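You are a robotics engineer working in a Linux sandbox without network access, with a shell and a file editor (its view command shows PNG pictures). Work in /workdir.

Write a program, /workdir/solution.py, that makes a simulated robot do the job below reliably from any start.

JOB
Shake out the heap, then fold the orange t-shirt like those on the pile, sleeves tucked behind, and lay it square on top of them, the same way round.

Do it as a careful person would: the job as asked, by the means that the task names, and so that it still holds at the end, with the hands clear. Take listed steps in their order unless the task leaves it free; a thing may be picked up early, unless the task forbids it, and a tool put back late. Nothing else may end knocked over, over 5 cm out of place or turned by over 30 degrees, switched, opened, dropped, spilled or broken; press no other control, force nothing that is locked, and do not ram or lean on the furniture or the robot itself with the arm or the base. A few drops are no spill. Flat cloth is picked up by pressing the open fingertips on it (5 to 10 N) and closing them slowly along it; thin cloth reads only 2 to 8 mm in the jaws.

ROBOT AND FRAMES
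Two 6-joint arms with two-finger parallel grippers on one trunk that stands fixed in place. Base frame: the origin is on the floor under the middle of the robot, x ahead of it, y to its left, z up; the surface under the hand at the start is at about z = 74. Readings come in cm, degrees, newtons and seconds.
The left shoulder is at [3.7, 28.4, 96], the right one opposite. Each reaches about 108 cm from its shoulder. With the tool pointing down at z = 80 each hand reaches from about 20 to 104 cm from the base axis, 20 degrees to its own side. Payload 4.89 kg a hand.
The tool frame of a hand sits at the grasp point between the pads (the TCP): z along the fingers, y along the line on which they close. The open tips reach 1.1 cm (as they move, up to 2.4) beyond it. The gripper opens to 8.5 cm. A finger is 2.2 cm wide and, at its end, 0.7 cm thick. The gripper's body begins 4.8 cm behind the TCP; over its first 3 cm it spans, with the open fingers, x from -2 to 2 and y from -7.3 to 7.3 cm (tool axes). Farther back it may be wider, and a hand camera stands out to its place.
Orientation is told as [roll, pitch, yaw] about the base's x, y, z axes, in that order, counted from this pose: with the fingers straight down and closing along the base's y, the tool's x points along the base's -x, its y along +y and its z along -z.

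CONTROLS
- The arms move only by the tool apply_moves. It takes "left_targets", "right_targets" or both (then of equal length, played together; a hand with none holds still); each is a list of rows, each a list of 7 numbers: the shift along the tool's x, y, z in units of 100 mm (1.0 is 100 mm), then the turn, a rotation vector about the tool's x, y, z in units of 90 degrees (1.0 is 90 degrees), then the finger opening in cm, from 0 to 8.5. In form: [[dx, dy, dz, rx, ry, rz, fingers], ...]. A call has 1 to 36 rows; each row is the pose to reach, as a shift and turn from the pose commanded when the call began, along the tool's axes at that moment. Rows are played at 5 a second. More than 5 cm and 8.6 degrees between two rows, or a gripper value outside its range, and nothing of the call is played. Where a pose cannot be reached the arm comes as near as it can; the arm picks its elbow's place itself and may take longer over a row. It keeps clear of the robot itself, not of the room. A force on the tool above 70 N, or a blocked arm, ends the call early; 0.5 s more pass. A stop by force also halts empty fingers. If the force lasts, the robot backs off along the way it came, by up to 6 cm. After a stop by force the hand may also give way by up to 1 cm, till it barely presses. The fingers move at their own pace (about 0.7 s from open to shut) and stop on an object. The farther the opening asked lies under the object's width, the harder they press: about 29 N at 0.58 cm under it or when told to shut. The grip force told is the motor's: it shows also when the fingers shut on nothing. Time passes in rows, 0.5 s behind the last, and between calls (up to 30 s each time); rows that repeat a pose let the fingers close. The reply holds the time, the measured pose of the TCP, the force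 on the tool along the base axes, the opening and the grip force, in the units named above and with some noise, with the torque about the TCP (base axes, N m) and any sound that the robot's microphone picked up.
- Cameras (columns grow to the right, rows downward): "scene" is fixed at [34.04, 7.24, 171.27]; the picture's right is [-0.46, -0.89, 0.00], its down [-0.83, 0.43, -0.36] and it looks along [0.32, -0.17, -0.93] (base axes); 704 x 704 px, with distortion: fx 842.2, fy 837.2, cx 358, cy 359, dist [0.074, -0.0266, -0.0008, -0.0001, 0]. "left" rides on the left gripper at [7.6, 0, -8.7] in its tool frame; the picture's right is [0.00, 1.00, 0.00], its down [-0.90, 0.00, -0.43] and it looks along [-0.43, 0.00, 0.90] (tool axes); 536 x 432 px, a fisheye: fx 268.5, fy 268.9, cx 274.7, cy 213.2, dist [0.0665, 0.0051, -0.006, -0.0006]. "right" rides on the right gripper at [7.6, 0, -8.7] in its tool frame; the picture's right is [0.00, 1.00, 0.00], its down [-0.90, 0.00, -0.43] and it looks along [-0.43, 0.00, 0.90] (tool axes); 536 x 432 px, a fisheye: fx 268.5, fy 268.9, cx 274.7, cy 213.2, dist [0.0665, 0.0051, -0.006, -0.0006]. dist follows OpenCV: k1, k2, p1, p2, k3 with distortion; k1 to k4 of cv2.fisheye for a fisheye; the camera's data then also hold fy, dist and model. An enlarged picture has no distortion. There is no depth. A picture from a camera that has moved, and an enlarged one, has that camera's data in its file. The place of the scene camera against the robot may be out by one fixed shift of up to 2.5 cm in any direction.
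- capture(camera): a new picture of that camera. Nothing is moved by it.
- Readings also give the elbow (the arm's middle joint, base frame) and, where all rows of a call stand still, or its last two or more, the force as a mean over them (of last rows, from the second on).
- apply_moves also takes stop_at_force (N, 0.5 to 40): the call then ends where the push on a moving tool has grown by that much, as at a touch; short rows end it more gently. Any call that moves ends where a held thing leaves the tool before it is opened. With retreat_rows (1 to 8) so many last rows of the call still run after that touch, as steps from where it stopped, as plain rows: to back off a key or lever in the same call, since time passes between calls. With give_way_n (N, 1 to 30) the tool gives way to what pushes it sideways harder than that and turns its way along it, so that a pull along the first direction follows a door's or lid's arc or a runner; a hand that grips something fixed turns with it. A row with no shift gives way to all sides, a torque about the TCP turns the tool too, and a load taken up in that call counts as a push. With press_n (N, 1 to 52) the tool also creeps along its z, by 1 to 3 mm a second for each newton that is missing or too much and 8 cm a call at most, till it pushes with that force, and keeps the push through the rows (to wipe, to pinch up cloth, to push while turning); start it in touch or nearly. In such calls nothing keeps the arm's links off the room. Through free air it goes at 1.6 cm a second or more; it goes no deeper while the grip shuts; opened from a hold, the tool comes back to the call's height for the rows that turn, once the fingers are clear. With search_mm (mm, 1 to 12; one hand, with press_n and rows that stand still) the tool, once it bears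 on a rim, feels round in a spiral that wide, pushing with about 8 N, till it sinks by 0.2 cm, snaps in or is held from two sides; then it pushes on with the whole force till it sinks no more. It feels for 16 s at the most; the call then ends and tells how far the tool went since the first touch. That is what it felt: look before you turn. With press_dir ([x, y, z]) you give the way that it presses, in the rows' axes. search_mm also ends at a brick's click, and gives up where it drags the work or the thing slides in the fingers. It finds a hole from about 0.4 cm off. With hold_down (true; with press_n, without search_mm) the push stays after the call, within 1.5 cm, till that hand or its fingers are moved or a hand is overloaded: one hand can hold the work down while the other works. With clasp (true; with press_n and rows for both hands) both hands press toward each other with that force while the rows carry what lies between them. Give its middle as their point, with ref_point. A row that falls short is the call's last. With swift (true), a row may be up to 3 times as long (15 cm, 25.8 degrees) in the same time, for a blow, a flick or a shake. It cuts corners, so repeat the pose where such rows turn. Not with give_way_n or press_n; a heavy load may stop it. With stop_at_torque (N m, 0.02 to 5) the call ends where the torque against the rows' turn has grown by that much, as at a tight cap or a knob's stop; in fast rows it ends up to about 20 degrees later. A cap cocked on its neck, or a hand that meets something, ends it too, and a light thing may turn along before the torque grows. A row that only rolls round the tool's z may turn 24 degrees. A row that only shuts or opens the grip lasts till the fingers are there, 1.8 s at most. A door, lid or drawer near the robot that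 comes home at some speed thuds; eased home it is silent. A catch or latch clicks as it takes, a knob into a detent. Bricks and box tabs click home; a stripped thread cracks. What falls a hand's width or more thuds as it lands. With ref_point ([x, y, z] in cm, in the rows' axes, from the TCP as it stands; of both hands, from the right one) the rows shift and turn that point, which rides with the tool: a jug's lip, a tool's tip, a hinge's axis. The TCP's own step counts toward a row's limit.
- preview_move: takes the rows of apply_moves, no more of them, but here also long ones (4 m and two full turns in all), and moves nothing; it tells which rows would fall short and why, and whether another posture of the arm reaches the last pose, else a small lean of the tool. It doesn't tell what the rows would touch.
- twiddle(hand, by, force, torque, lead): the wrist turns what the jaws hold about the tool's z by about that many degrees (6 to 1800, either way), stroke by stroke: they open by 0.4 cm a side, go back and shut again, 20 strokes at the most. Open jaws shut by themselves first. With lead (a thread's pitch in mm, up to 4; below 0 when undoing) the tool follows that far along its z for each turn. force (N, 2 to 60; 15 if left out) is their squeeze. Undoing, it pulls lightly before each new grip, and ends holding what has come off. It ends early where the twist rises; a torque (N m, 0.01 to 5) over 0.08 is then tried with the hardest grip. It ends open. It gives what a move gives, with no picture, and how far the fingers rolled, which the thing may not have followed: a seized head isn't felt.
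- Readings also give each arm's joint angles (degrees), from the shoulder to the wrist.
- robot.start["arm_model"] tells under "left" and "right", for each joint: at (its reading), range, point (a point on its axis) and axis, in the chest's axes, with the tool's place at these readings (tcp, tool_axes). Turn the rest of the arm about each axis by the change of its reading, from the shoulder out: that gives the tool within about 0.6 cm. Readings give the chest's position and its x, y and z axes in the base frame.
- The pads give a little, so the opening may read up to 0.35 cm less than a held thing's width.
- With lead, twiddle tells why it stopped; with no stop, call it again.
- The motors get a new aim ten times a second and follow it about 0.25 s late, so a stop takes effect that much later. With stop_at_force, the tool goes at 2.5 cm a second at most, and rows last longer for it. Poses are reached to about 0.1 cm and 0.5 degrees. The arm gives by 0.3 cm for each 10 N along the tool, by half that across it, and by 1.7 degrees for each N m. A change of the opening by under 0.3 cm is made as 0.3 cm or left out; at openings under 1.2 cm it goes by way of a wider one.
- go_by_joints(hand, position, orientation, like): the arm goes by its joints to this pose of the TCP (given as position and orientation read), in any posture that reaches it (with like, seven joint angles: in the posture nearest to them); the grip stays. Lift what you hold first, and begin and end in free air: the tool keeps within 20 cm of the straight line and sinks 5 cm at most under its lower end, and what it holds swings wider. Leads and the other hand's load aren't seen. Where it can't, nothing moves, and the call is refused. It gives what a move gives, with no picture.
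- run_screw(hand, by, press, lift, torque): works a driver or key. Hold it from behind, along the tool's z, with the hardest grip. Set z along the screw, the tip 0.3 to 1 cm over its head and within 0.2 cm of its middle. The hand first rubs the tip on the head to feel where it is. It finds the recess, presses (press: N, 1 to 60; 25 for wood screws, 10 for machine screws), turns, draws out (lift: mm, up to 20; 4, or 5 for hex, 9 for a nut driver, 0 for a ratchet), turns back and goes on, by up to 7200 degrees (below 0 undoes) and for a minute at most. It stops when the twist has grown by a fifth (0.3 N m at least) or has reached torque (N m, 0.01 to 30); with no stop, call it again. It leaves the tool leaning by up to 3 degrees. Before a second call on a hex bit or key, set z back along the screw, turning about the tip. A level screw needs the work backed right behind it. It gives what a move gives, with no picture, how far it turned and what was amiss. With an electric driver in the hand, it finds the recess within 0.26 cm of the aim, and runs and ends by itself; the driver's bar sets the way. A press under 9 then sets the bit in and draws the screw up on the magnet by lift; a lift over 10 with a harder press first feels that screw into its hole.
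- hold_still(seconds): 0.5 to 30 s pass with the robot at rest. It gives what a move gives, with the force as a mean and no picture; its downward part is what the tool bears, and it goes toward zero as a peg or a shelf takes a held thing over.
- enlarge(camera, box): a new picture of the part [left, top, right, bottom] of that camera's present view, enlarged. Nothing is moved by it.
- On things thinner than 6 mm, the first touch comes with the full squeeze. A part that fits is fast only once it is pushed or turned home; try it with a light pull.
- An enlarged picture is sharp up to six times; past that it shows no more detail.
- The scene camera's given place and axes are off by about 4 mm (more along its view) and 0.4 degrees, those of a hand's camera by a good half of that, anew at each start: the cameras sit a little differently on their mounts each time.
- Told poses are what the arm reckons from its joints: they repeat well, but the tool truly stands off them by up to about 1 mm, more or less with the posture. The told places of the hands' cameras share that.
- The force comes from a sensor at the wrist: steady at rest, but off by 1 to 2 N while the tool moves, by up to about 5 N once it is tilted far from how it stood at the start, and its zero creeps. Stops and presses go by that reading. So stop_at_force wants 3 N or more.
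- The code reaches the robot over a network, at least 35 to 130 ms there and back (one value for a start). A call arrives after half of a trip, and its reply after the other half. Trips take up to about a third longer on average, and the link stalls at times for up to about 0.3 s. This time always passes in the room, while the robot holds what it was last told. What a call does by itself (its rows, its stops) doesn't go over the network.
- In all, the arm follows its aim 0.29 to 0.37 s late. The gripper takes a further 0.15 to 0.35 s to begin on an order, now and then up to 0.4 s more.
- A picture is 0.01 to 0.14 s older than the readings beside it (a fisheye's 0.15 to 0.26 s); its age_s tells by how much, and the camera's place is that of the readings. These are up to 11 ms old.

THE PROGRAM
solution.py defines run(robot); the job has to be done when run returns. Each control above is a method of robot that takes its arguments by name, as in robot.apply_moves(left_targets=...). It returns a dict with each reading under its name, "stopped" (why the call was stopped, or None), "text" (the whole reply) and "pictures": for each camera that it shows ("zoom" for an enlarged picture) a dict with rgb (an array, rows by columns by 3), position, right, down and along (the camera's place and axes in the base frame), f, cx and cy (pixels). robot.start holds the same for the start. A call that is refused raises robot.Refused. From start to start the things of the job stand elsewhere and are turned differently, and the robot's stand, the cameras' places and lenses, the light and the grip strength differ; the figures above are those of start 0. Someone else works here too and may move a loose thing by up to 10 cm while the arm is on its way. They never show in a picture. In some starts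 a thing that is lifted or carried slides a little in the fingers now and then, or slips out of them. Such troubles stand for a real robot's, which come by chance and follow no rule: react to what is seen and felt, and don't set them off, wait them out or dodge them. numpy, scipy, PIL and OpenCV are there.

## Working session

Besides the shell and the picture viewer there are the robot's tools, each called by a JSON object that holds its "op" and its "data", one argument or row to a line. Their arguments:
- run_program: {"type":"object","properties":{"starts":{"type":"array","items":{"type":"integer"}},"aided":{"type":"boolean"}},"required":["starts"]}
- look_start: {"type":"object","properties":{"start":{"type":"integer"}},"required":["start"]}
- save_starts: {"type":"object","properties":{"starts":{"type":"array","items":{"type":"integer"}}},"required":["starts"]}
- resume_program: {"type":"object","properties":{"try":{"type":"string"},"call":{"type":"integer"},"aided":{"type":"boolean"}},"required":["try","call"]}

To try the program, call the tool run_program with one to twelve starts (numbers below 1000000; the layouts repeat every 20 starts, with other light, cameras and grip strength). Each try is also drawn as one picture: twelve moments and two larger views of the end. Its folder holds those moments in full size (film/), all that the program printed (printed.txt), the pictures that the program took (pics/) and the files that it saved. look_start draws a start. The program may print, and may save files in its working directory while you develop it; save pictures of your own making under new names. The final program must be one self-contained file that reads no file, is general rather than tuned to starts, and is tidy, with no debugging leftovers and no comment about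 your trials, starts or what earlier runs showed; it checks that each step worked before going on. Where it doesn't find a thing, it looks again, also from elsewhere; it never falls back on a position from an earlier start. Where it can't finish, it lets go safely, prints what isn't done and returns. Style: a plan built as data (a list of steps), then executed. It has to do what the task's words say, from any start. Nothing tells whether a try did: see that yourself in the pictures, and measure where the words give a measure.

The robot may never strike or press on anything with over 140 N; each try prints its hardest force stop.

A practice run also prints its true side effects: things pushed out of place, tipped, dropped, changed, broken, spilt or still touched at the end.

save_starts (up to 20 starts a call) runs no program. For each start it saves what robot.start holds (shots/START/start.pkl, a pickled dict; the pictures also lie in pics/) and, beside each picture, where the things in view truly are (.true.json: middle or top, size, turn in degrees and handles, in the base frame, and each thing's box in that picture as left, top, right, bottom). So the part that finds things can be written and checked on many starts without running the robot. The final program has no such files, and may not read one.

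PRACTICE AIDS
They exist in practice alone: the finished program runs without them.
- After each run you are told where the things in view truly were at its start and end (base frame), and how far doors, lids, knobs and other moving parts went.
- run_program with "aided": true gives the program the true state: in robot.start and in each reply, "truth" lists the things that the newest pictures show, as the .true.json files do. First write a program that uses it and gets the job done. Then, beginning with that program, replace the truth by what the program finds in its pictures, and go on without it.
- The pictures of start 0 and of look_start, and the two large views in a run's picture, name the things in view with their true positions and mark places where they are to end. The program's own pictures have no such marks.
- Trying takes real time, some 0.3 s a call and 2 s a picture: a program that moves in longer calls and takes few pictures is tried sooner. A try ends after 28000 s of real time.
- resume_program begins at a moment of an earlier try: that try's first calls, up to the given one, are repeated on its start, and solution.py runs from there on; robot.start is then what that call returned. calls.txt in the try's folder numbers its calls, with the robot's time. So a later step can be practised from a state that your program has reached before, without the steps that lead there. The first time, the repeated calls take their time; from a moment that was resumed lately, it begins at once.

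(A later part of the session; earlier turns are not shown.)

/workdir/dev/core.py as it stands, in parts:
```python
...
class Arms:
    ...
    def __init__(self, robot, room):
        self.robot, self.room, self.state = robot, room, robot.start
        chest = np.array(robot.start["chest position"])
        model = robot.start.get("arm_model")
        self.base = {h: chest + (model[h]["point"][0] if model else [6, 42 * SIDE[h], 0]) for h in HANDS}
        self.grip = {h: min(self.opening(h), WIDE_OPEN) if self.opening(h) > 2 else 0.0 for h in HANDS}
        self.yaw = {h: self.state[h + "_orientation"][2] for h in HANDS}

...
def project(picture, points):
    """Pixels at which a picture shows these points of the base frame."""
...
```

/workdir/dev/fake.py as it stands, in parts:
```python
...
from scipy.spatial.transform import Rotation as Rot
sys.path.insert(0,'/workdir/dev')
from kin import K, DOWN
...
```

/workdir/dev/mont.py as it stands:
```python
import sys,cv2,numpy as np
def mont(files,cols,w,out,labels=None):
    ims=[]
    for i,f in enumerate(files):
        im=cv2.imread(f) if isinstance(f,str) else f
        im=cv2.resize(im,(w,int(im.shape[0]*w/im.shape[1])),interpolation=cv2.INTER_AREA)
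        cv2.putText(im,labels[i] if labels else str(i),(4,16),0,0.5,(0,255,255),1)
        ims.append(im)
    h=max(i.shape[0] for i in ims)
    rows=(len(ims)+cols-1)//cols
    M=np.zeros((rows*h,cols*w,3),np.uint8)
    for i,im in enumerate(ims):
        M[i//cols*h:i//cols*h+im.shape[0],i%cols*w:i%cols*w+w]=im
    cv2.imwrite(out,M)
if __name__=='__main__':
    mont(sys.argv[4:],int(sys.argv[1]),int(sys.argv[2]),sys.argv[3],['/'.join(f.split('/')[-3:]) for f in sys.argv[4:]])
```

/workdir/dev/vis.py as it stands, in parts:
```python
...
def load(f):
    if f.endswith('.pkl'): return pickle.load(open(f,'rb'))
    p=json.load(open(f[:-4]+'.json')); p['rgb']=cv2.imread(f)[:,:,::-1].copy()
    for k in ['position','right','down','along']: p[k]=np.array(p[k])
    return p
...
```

View /tmp/w/a.png

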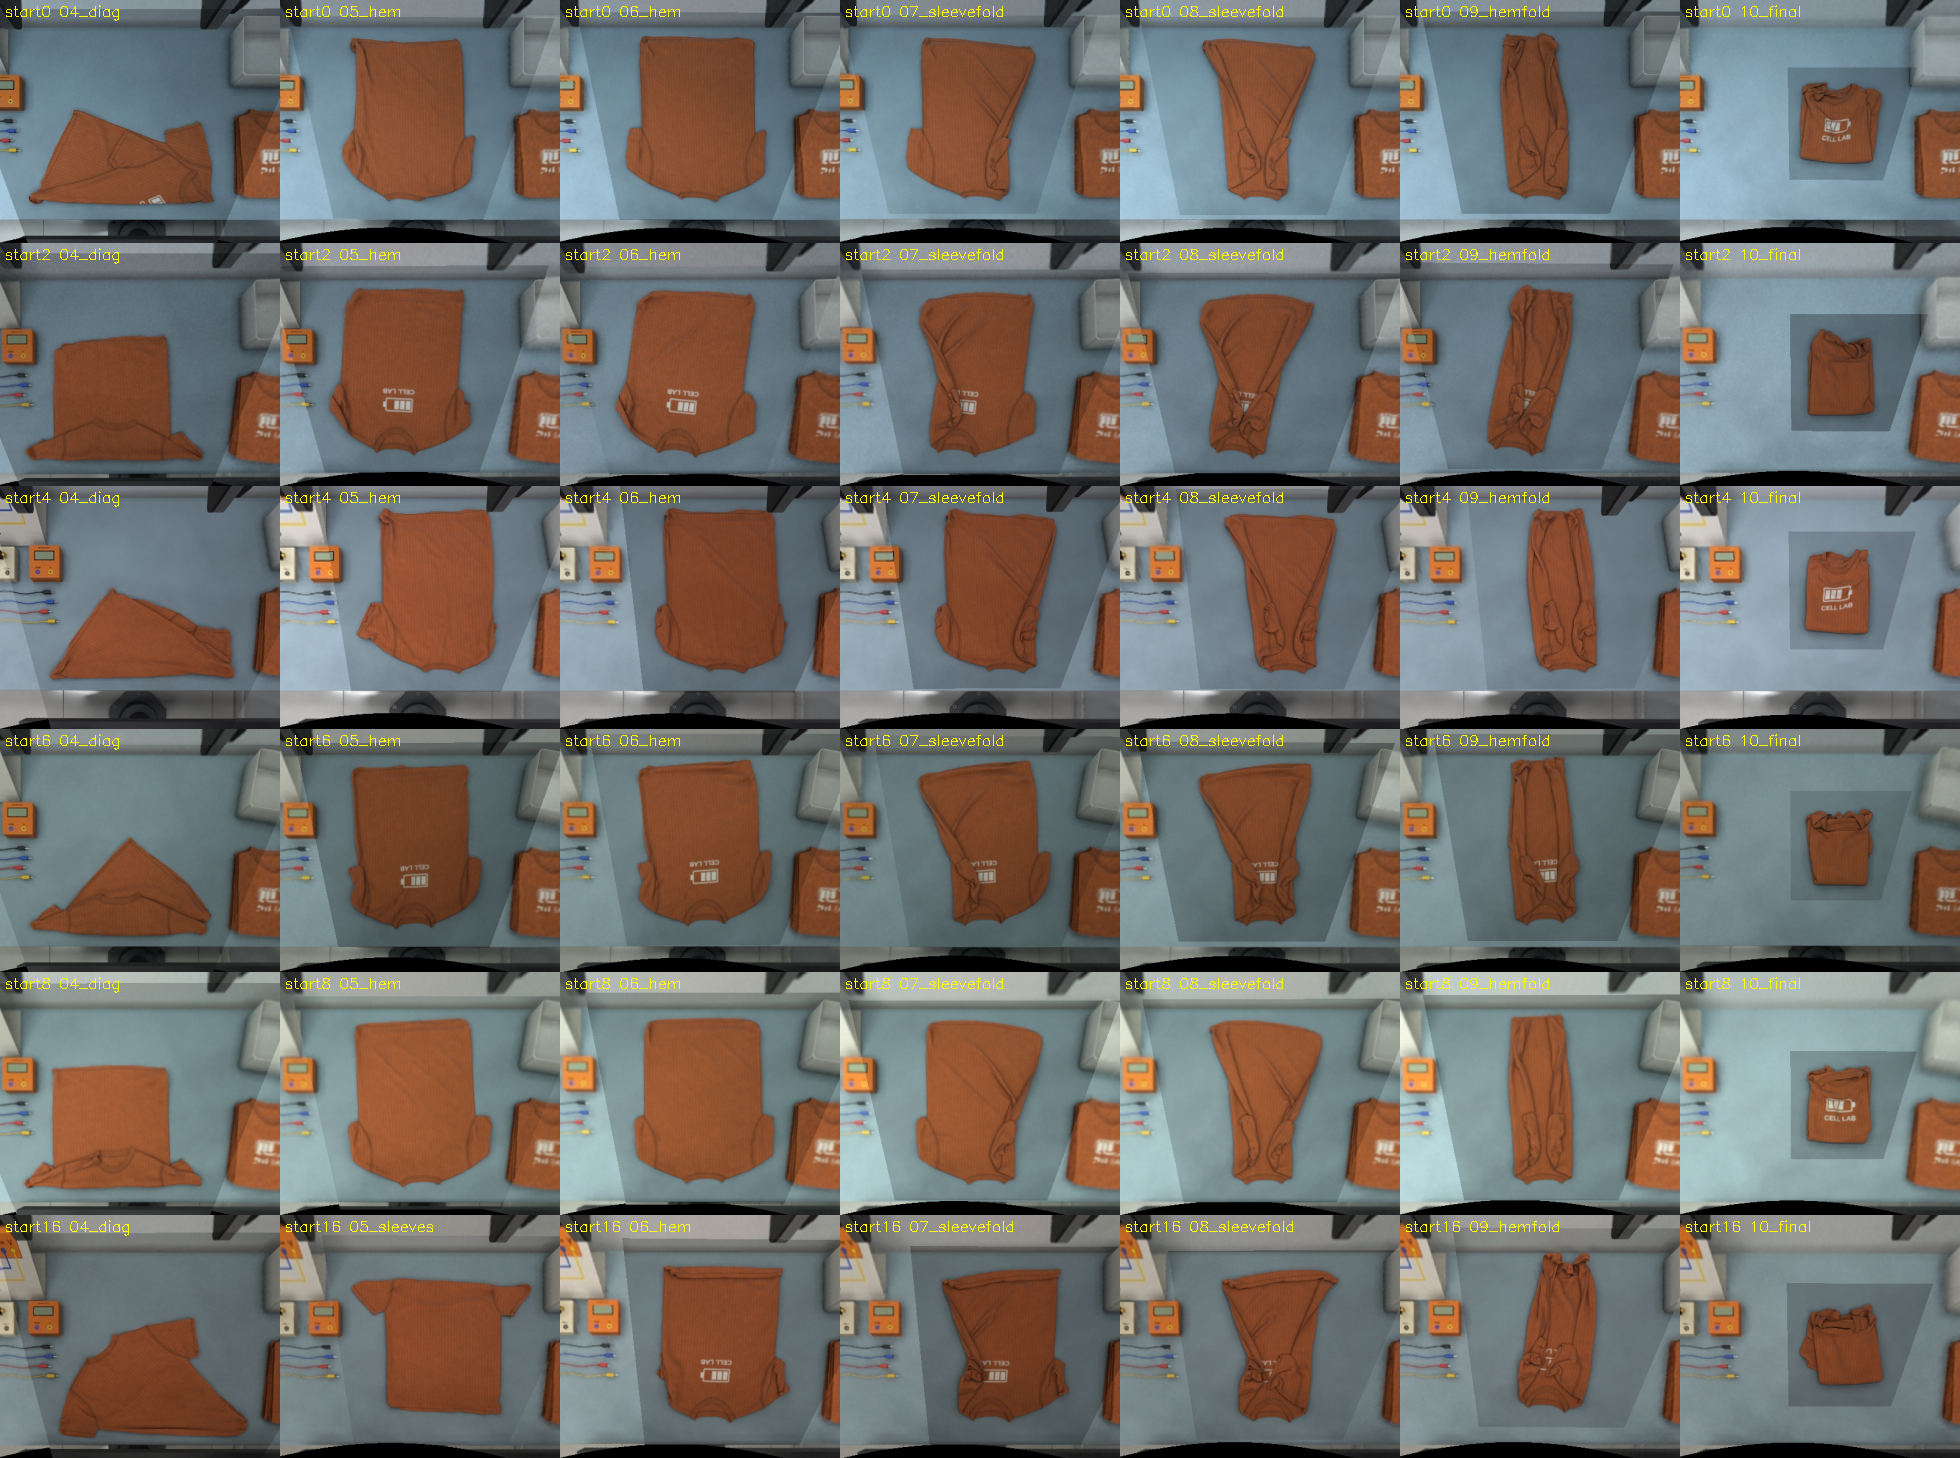

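View /tmp/w/b.png

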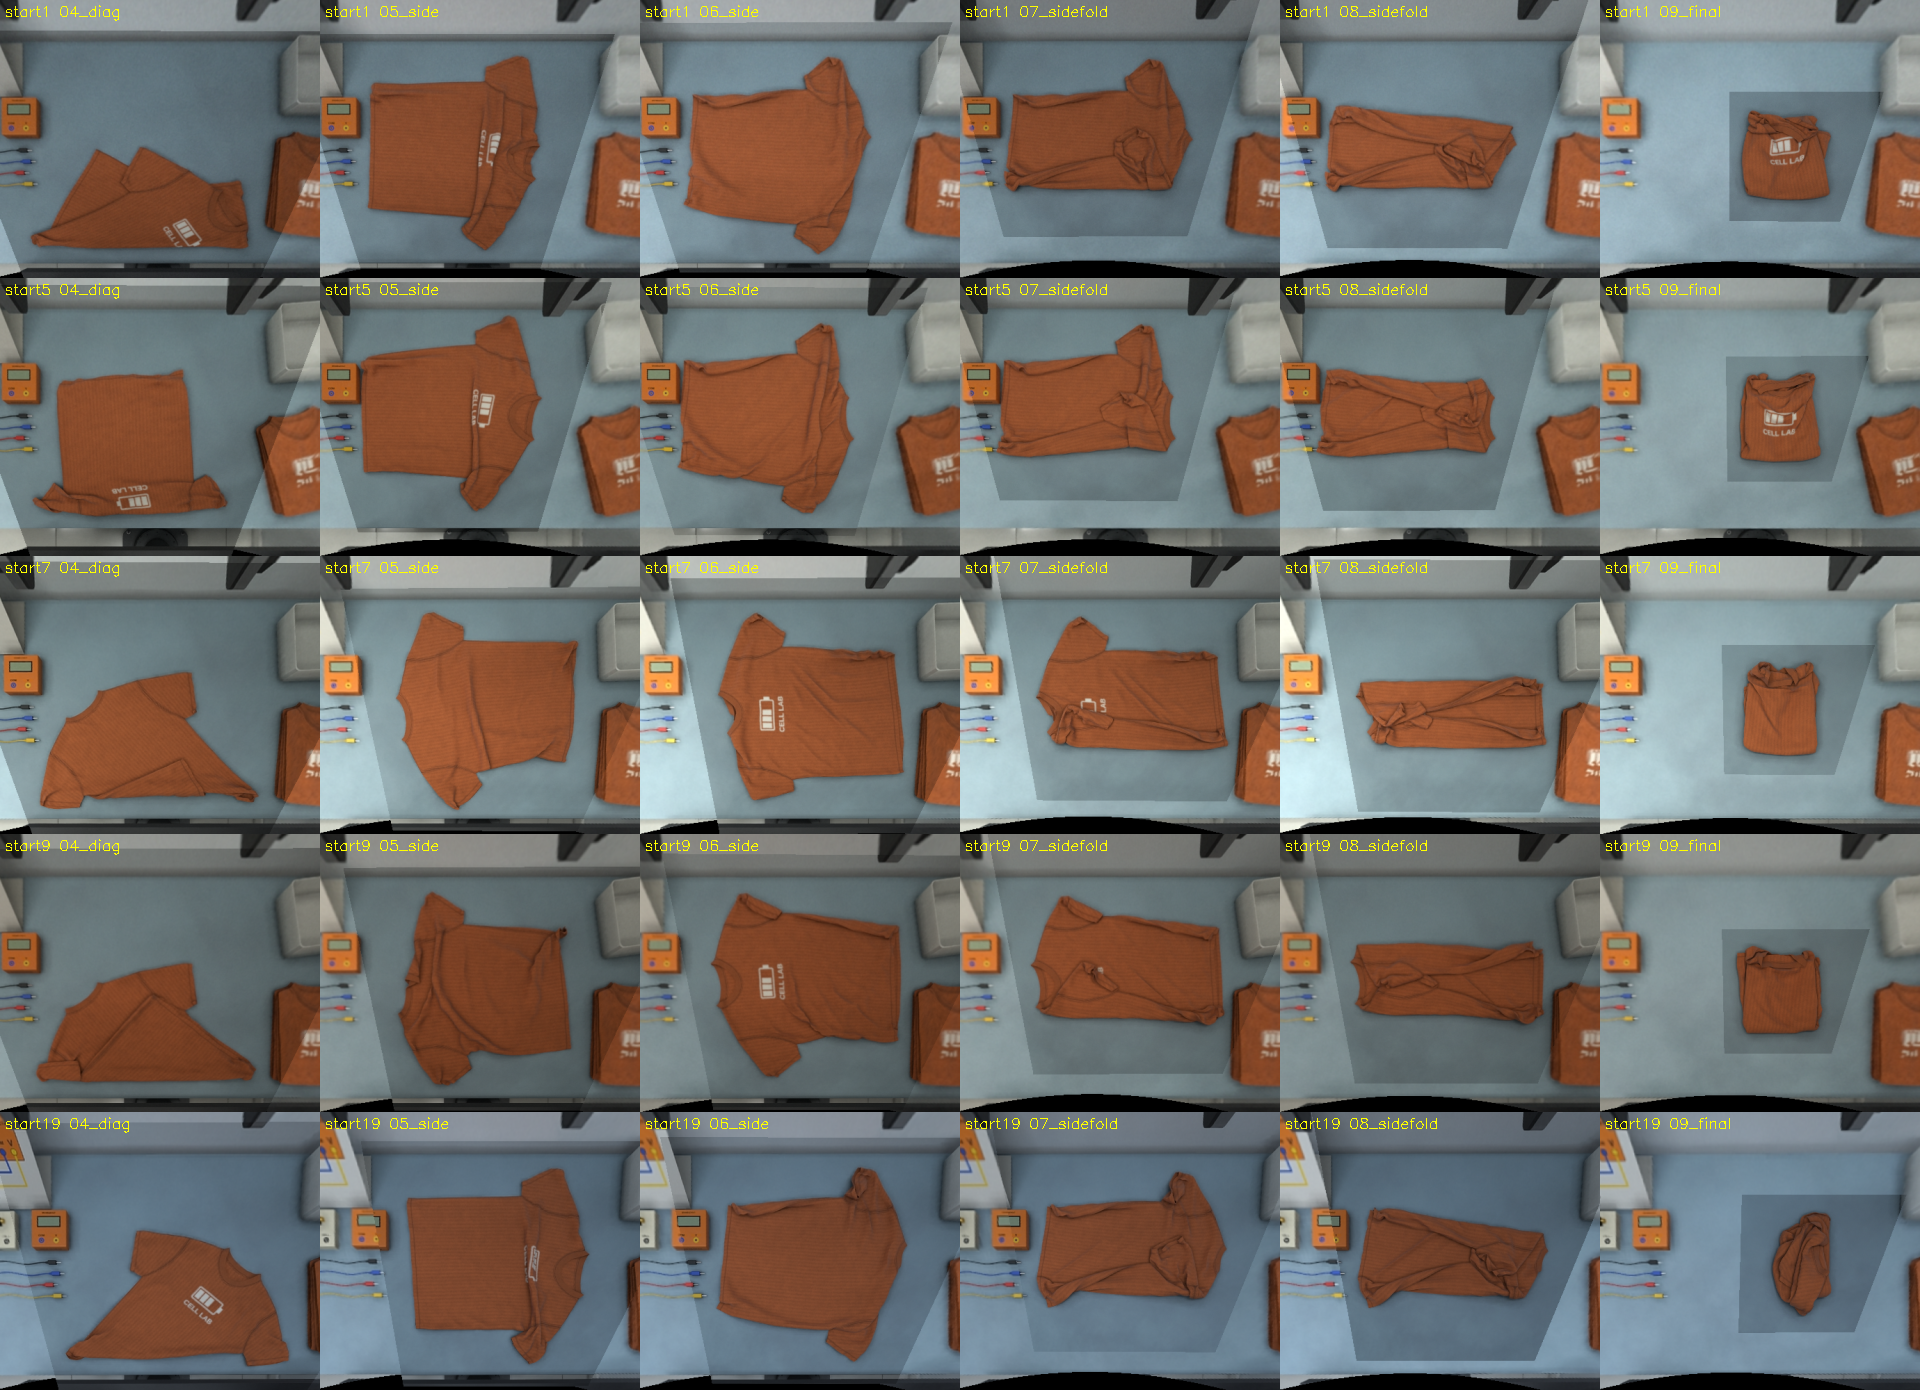

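```bash
cd /workdir; cat > /tmp/w/zoom.py <<'EOF'
import sys, glob, pickle, os
sys.path.insert(0,'/workdir/dev')
import numpy as np, cv2
from core import *
from mont import mont
def fine(pic, c, half, z=74.6, res=0.1, grid=True):
    hx,hy=half if hasattr(half,'__len__') else (half,half)
    xs=np.arange(c[0]+hx,c[0]-hx,-res); ys=np.arange(c[1]+hy,c[1]-hy,-res)
    G=np.stack(np.meshgrid(xs,ys,indexing='ij'),-1)
    px=project(pic,np.dstack([G,np.full(G.shape[:2],z)])).astype(np.float32)
    im=cv2.remap(pic['rgb'],px[...,0],px[...,1],cv2.INTER_CUBIC)[...,::-1].copy()
    im=np.clip(im*1.35,0,255).astype(np.uint8)
    if grid:
        for x in range(0,120,5):
            r=int((xs[0]-x)/res)
            if 0<=r<len(xs):
                cv2.line(im,(0,r),(8,r),(255,255,255),1)
                if x%10==0: cv2.putText(im,str(x),(10,r+4),0,0.4,(255,255,255),1)
        for y in range(-90,80,5):
            q=int((ys[0]-y)/res)
            if 0<=q<len(ys):
                cv2.line(im,(q,len(xs)-8),(q,len(xs)),(255,255,255),1)
                if y%10==0: cv2.putText(im,str(y),(q-10,len(xs)-11),0,0.4,(255,255,255),1)
    return im
def centre(pic,z=74.6):
    h,w=pic['rgb'].shape[:2]
    d=np.array(pic['along'])+(w/2-pic['cx'])/pic['f']*np.array(pic['right'])+(h/2-pic['cy'])/pic['f']*np.array(pic['down'])
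    p=np.array(pic['position']); return (p+d*(z-p[2])/d[2])[:2]
if __name__=='__main__':
    fs=[]
    for p in sys.argv[5:]: fs+=sorted(glob.glob(p))
    ims=[];labs=[]
    for f in fs:
        d=pickle.load(open(f,'rb')); pic=d['pics']['zoom']
        ims.append(fine(pic,centre(pic),eval(sys.argv[3]))); labs.append(f.split('/')[-2]+' '+os.path.basename(f)[4:-4])
    mont(ims,int(sys.argv[1]),int(sys.argv[2]),sys.argv[4],labs)
EOF
python3 /tmp/w/zoom.py 4 480 24 /tmp/w/a.png 'runs/005_start[0-9]/look*final*' 'runs/005_start1[69]/look*final*'
python3 /tmp/w/zoom.py 3 600 '(38,33)' /tmp/w/b.png 'runs/005_start[08]/look0[689]*'
```

```text
(no output)
```

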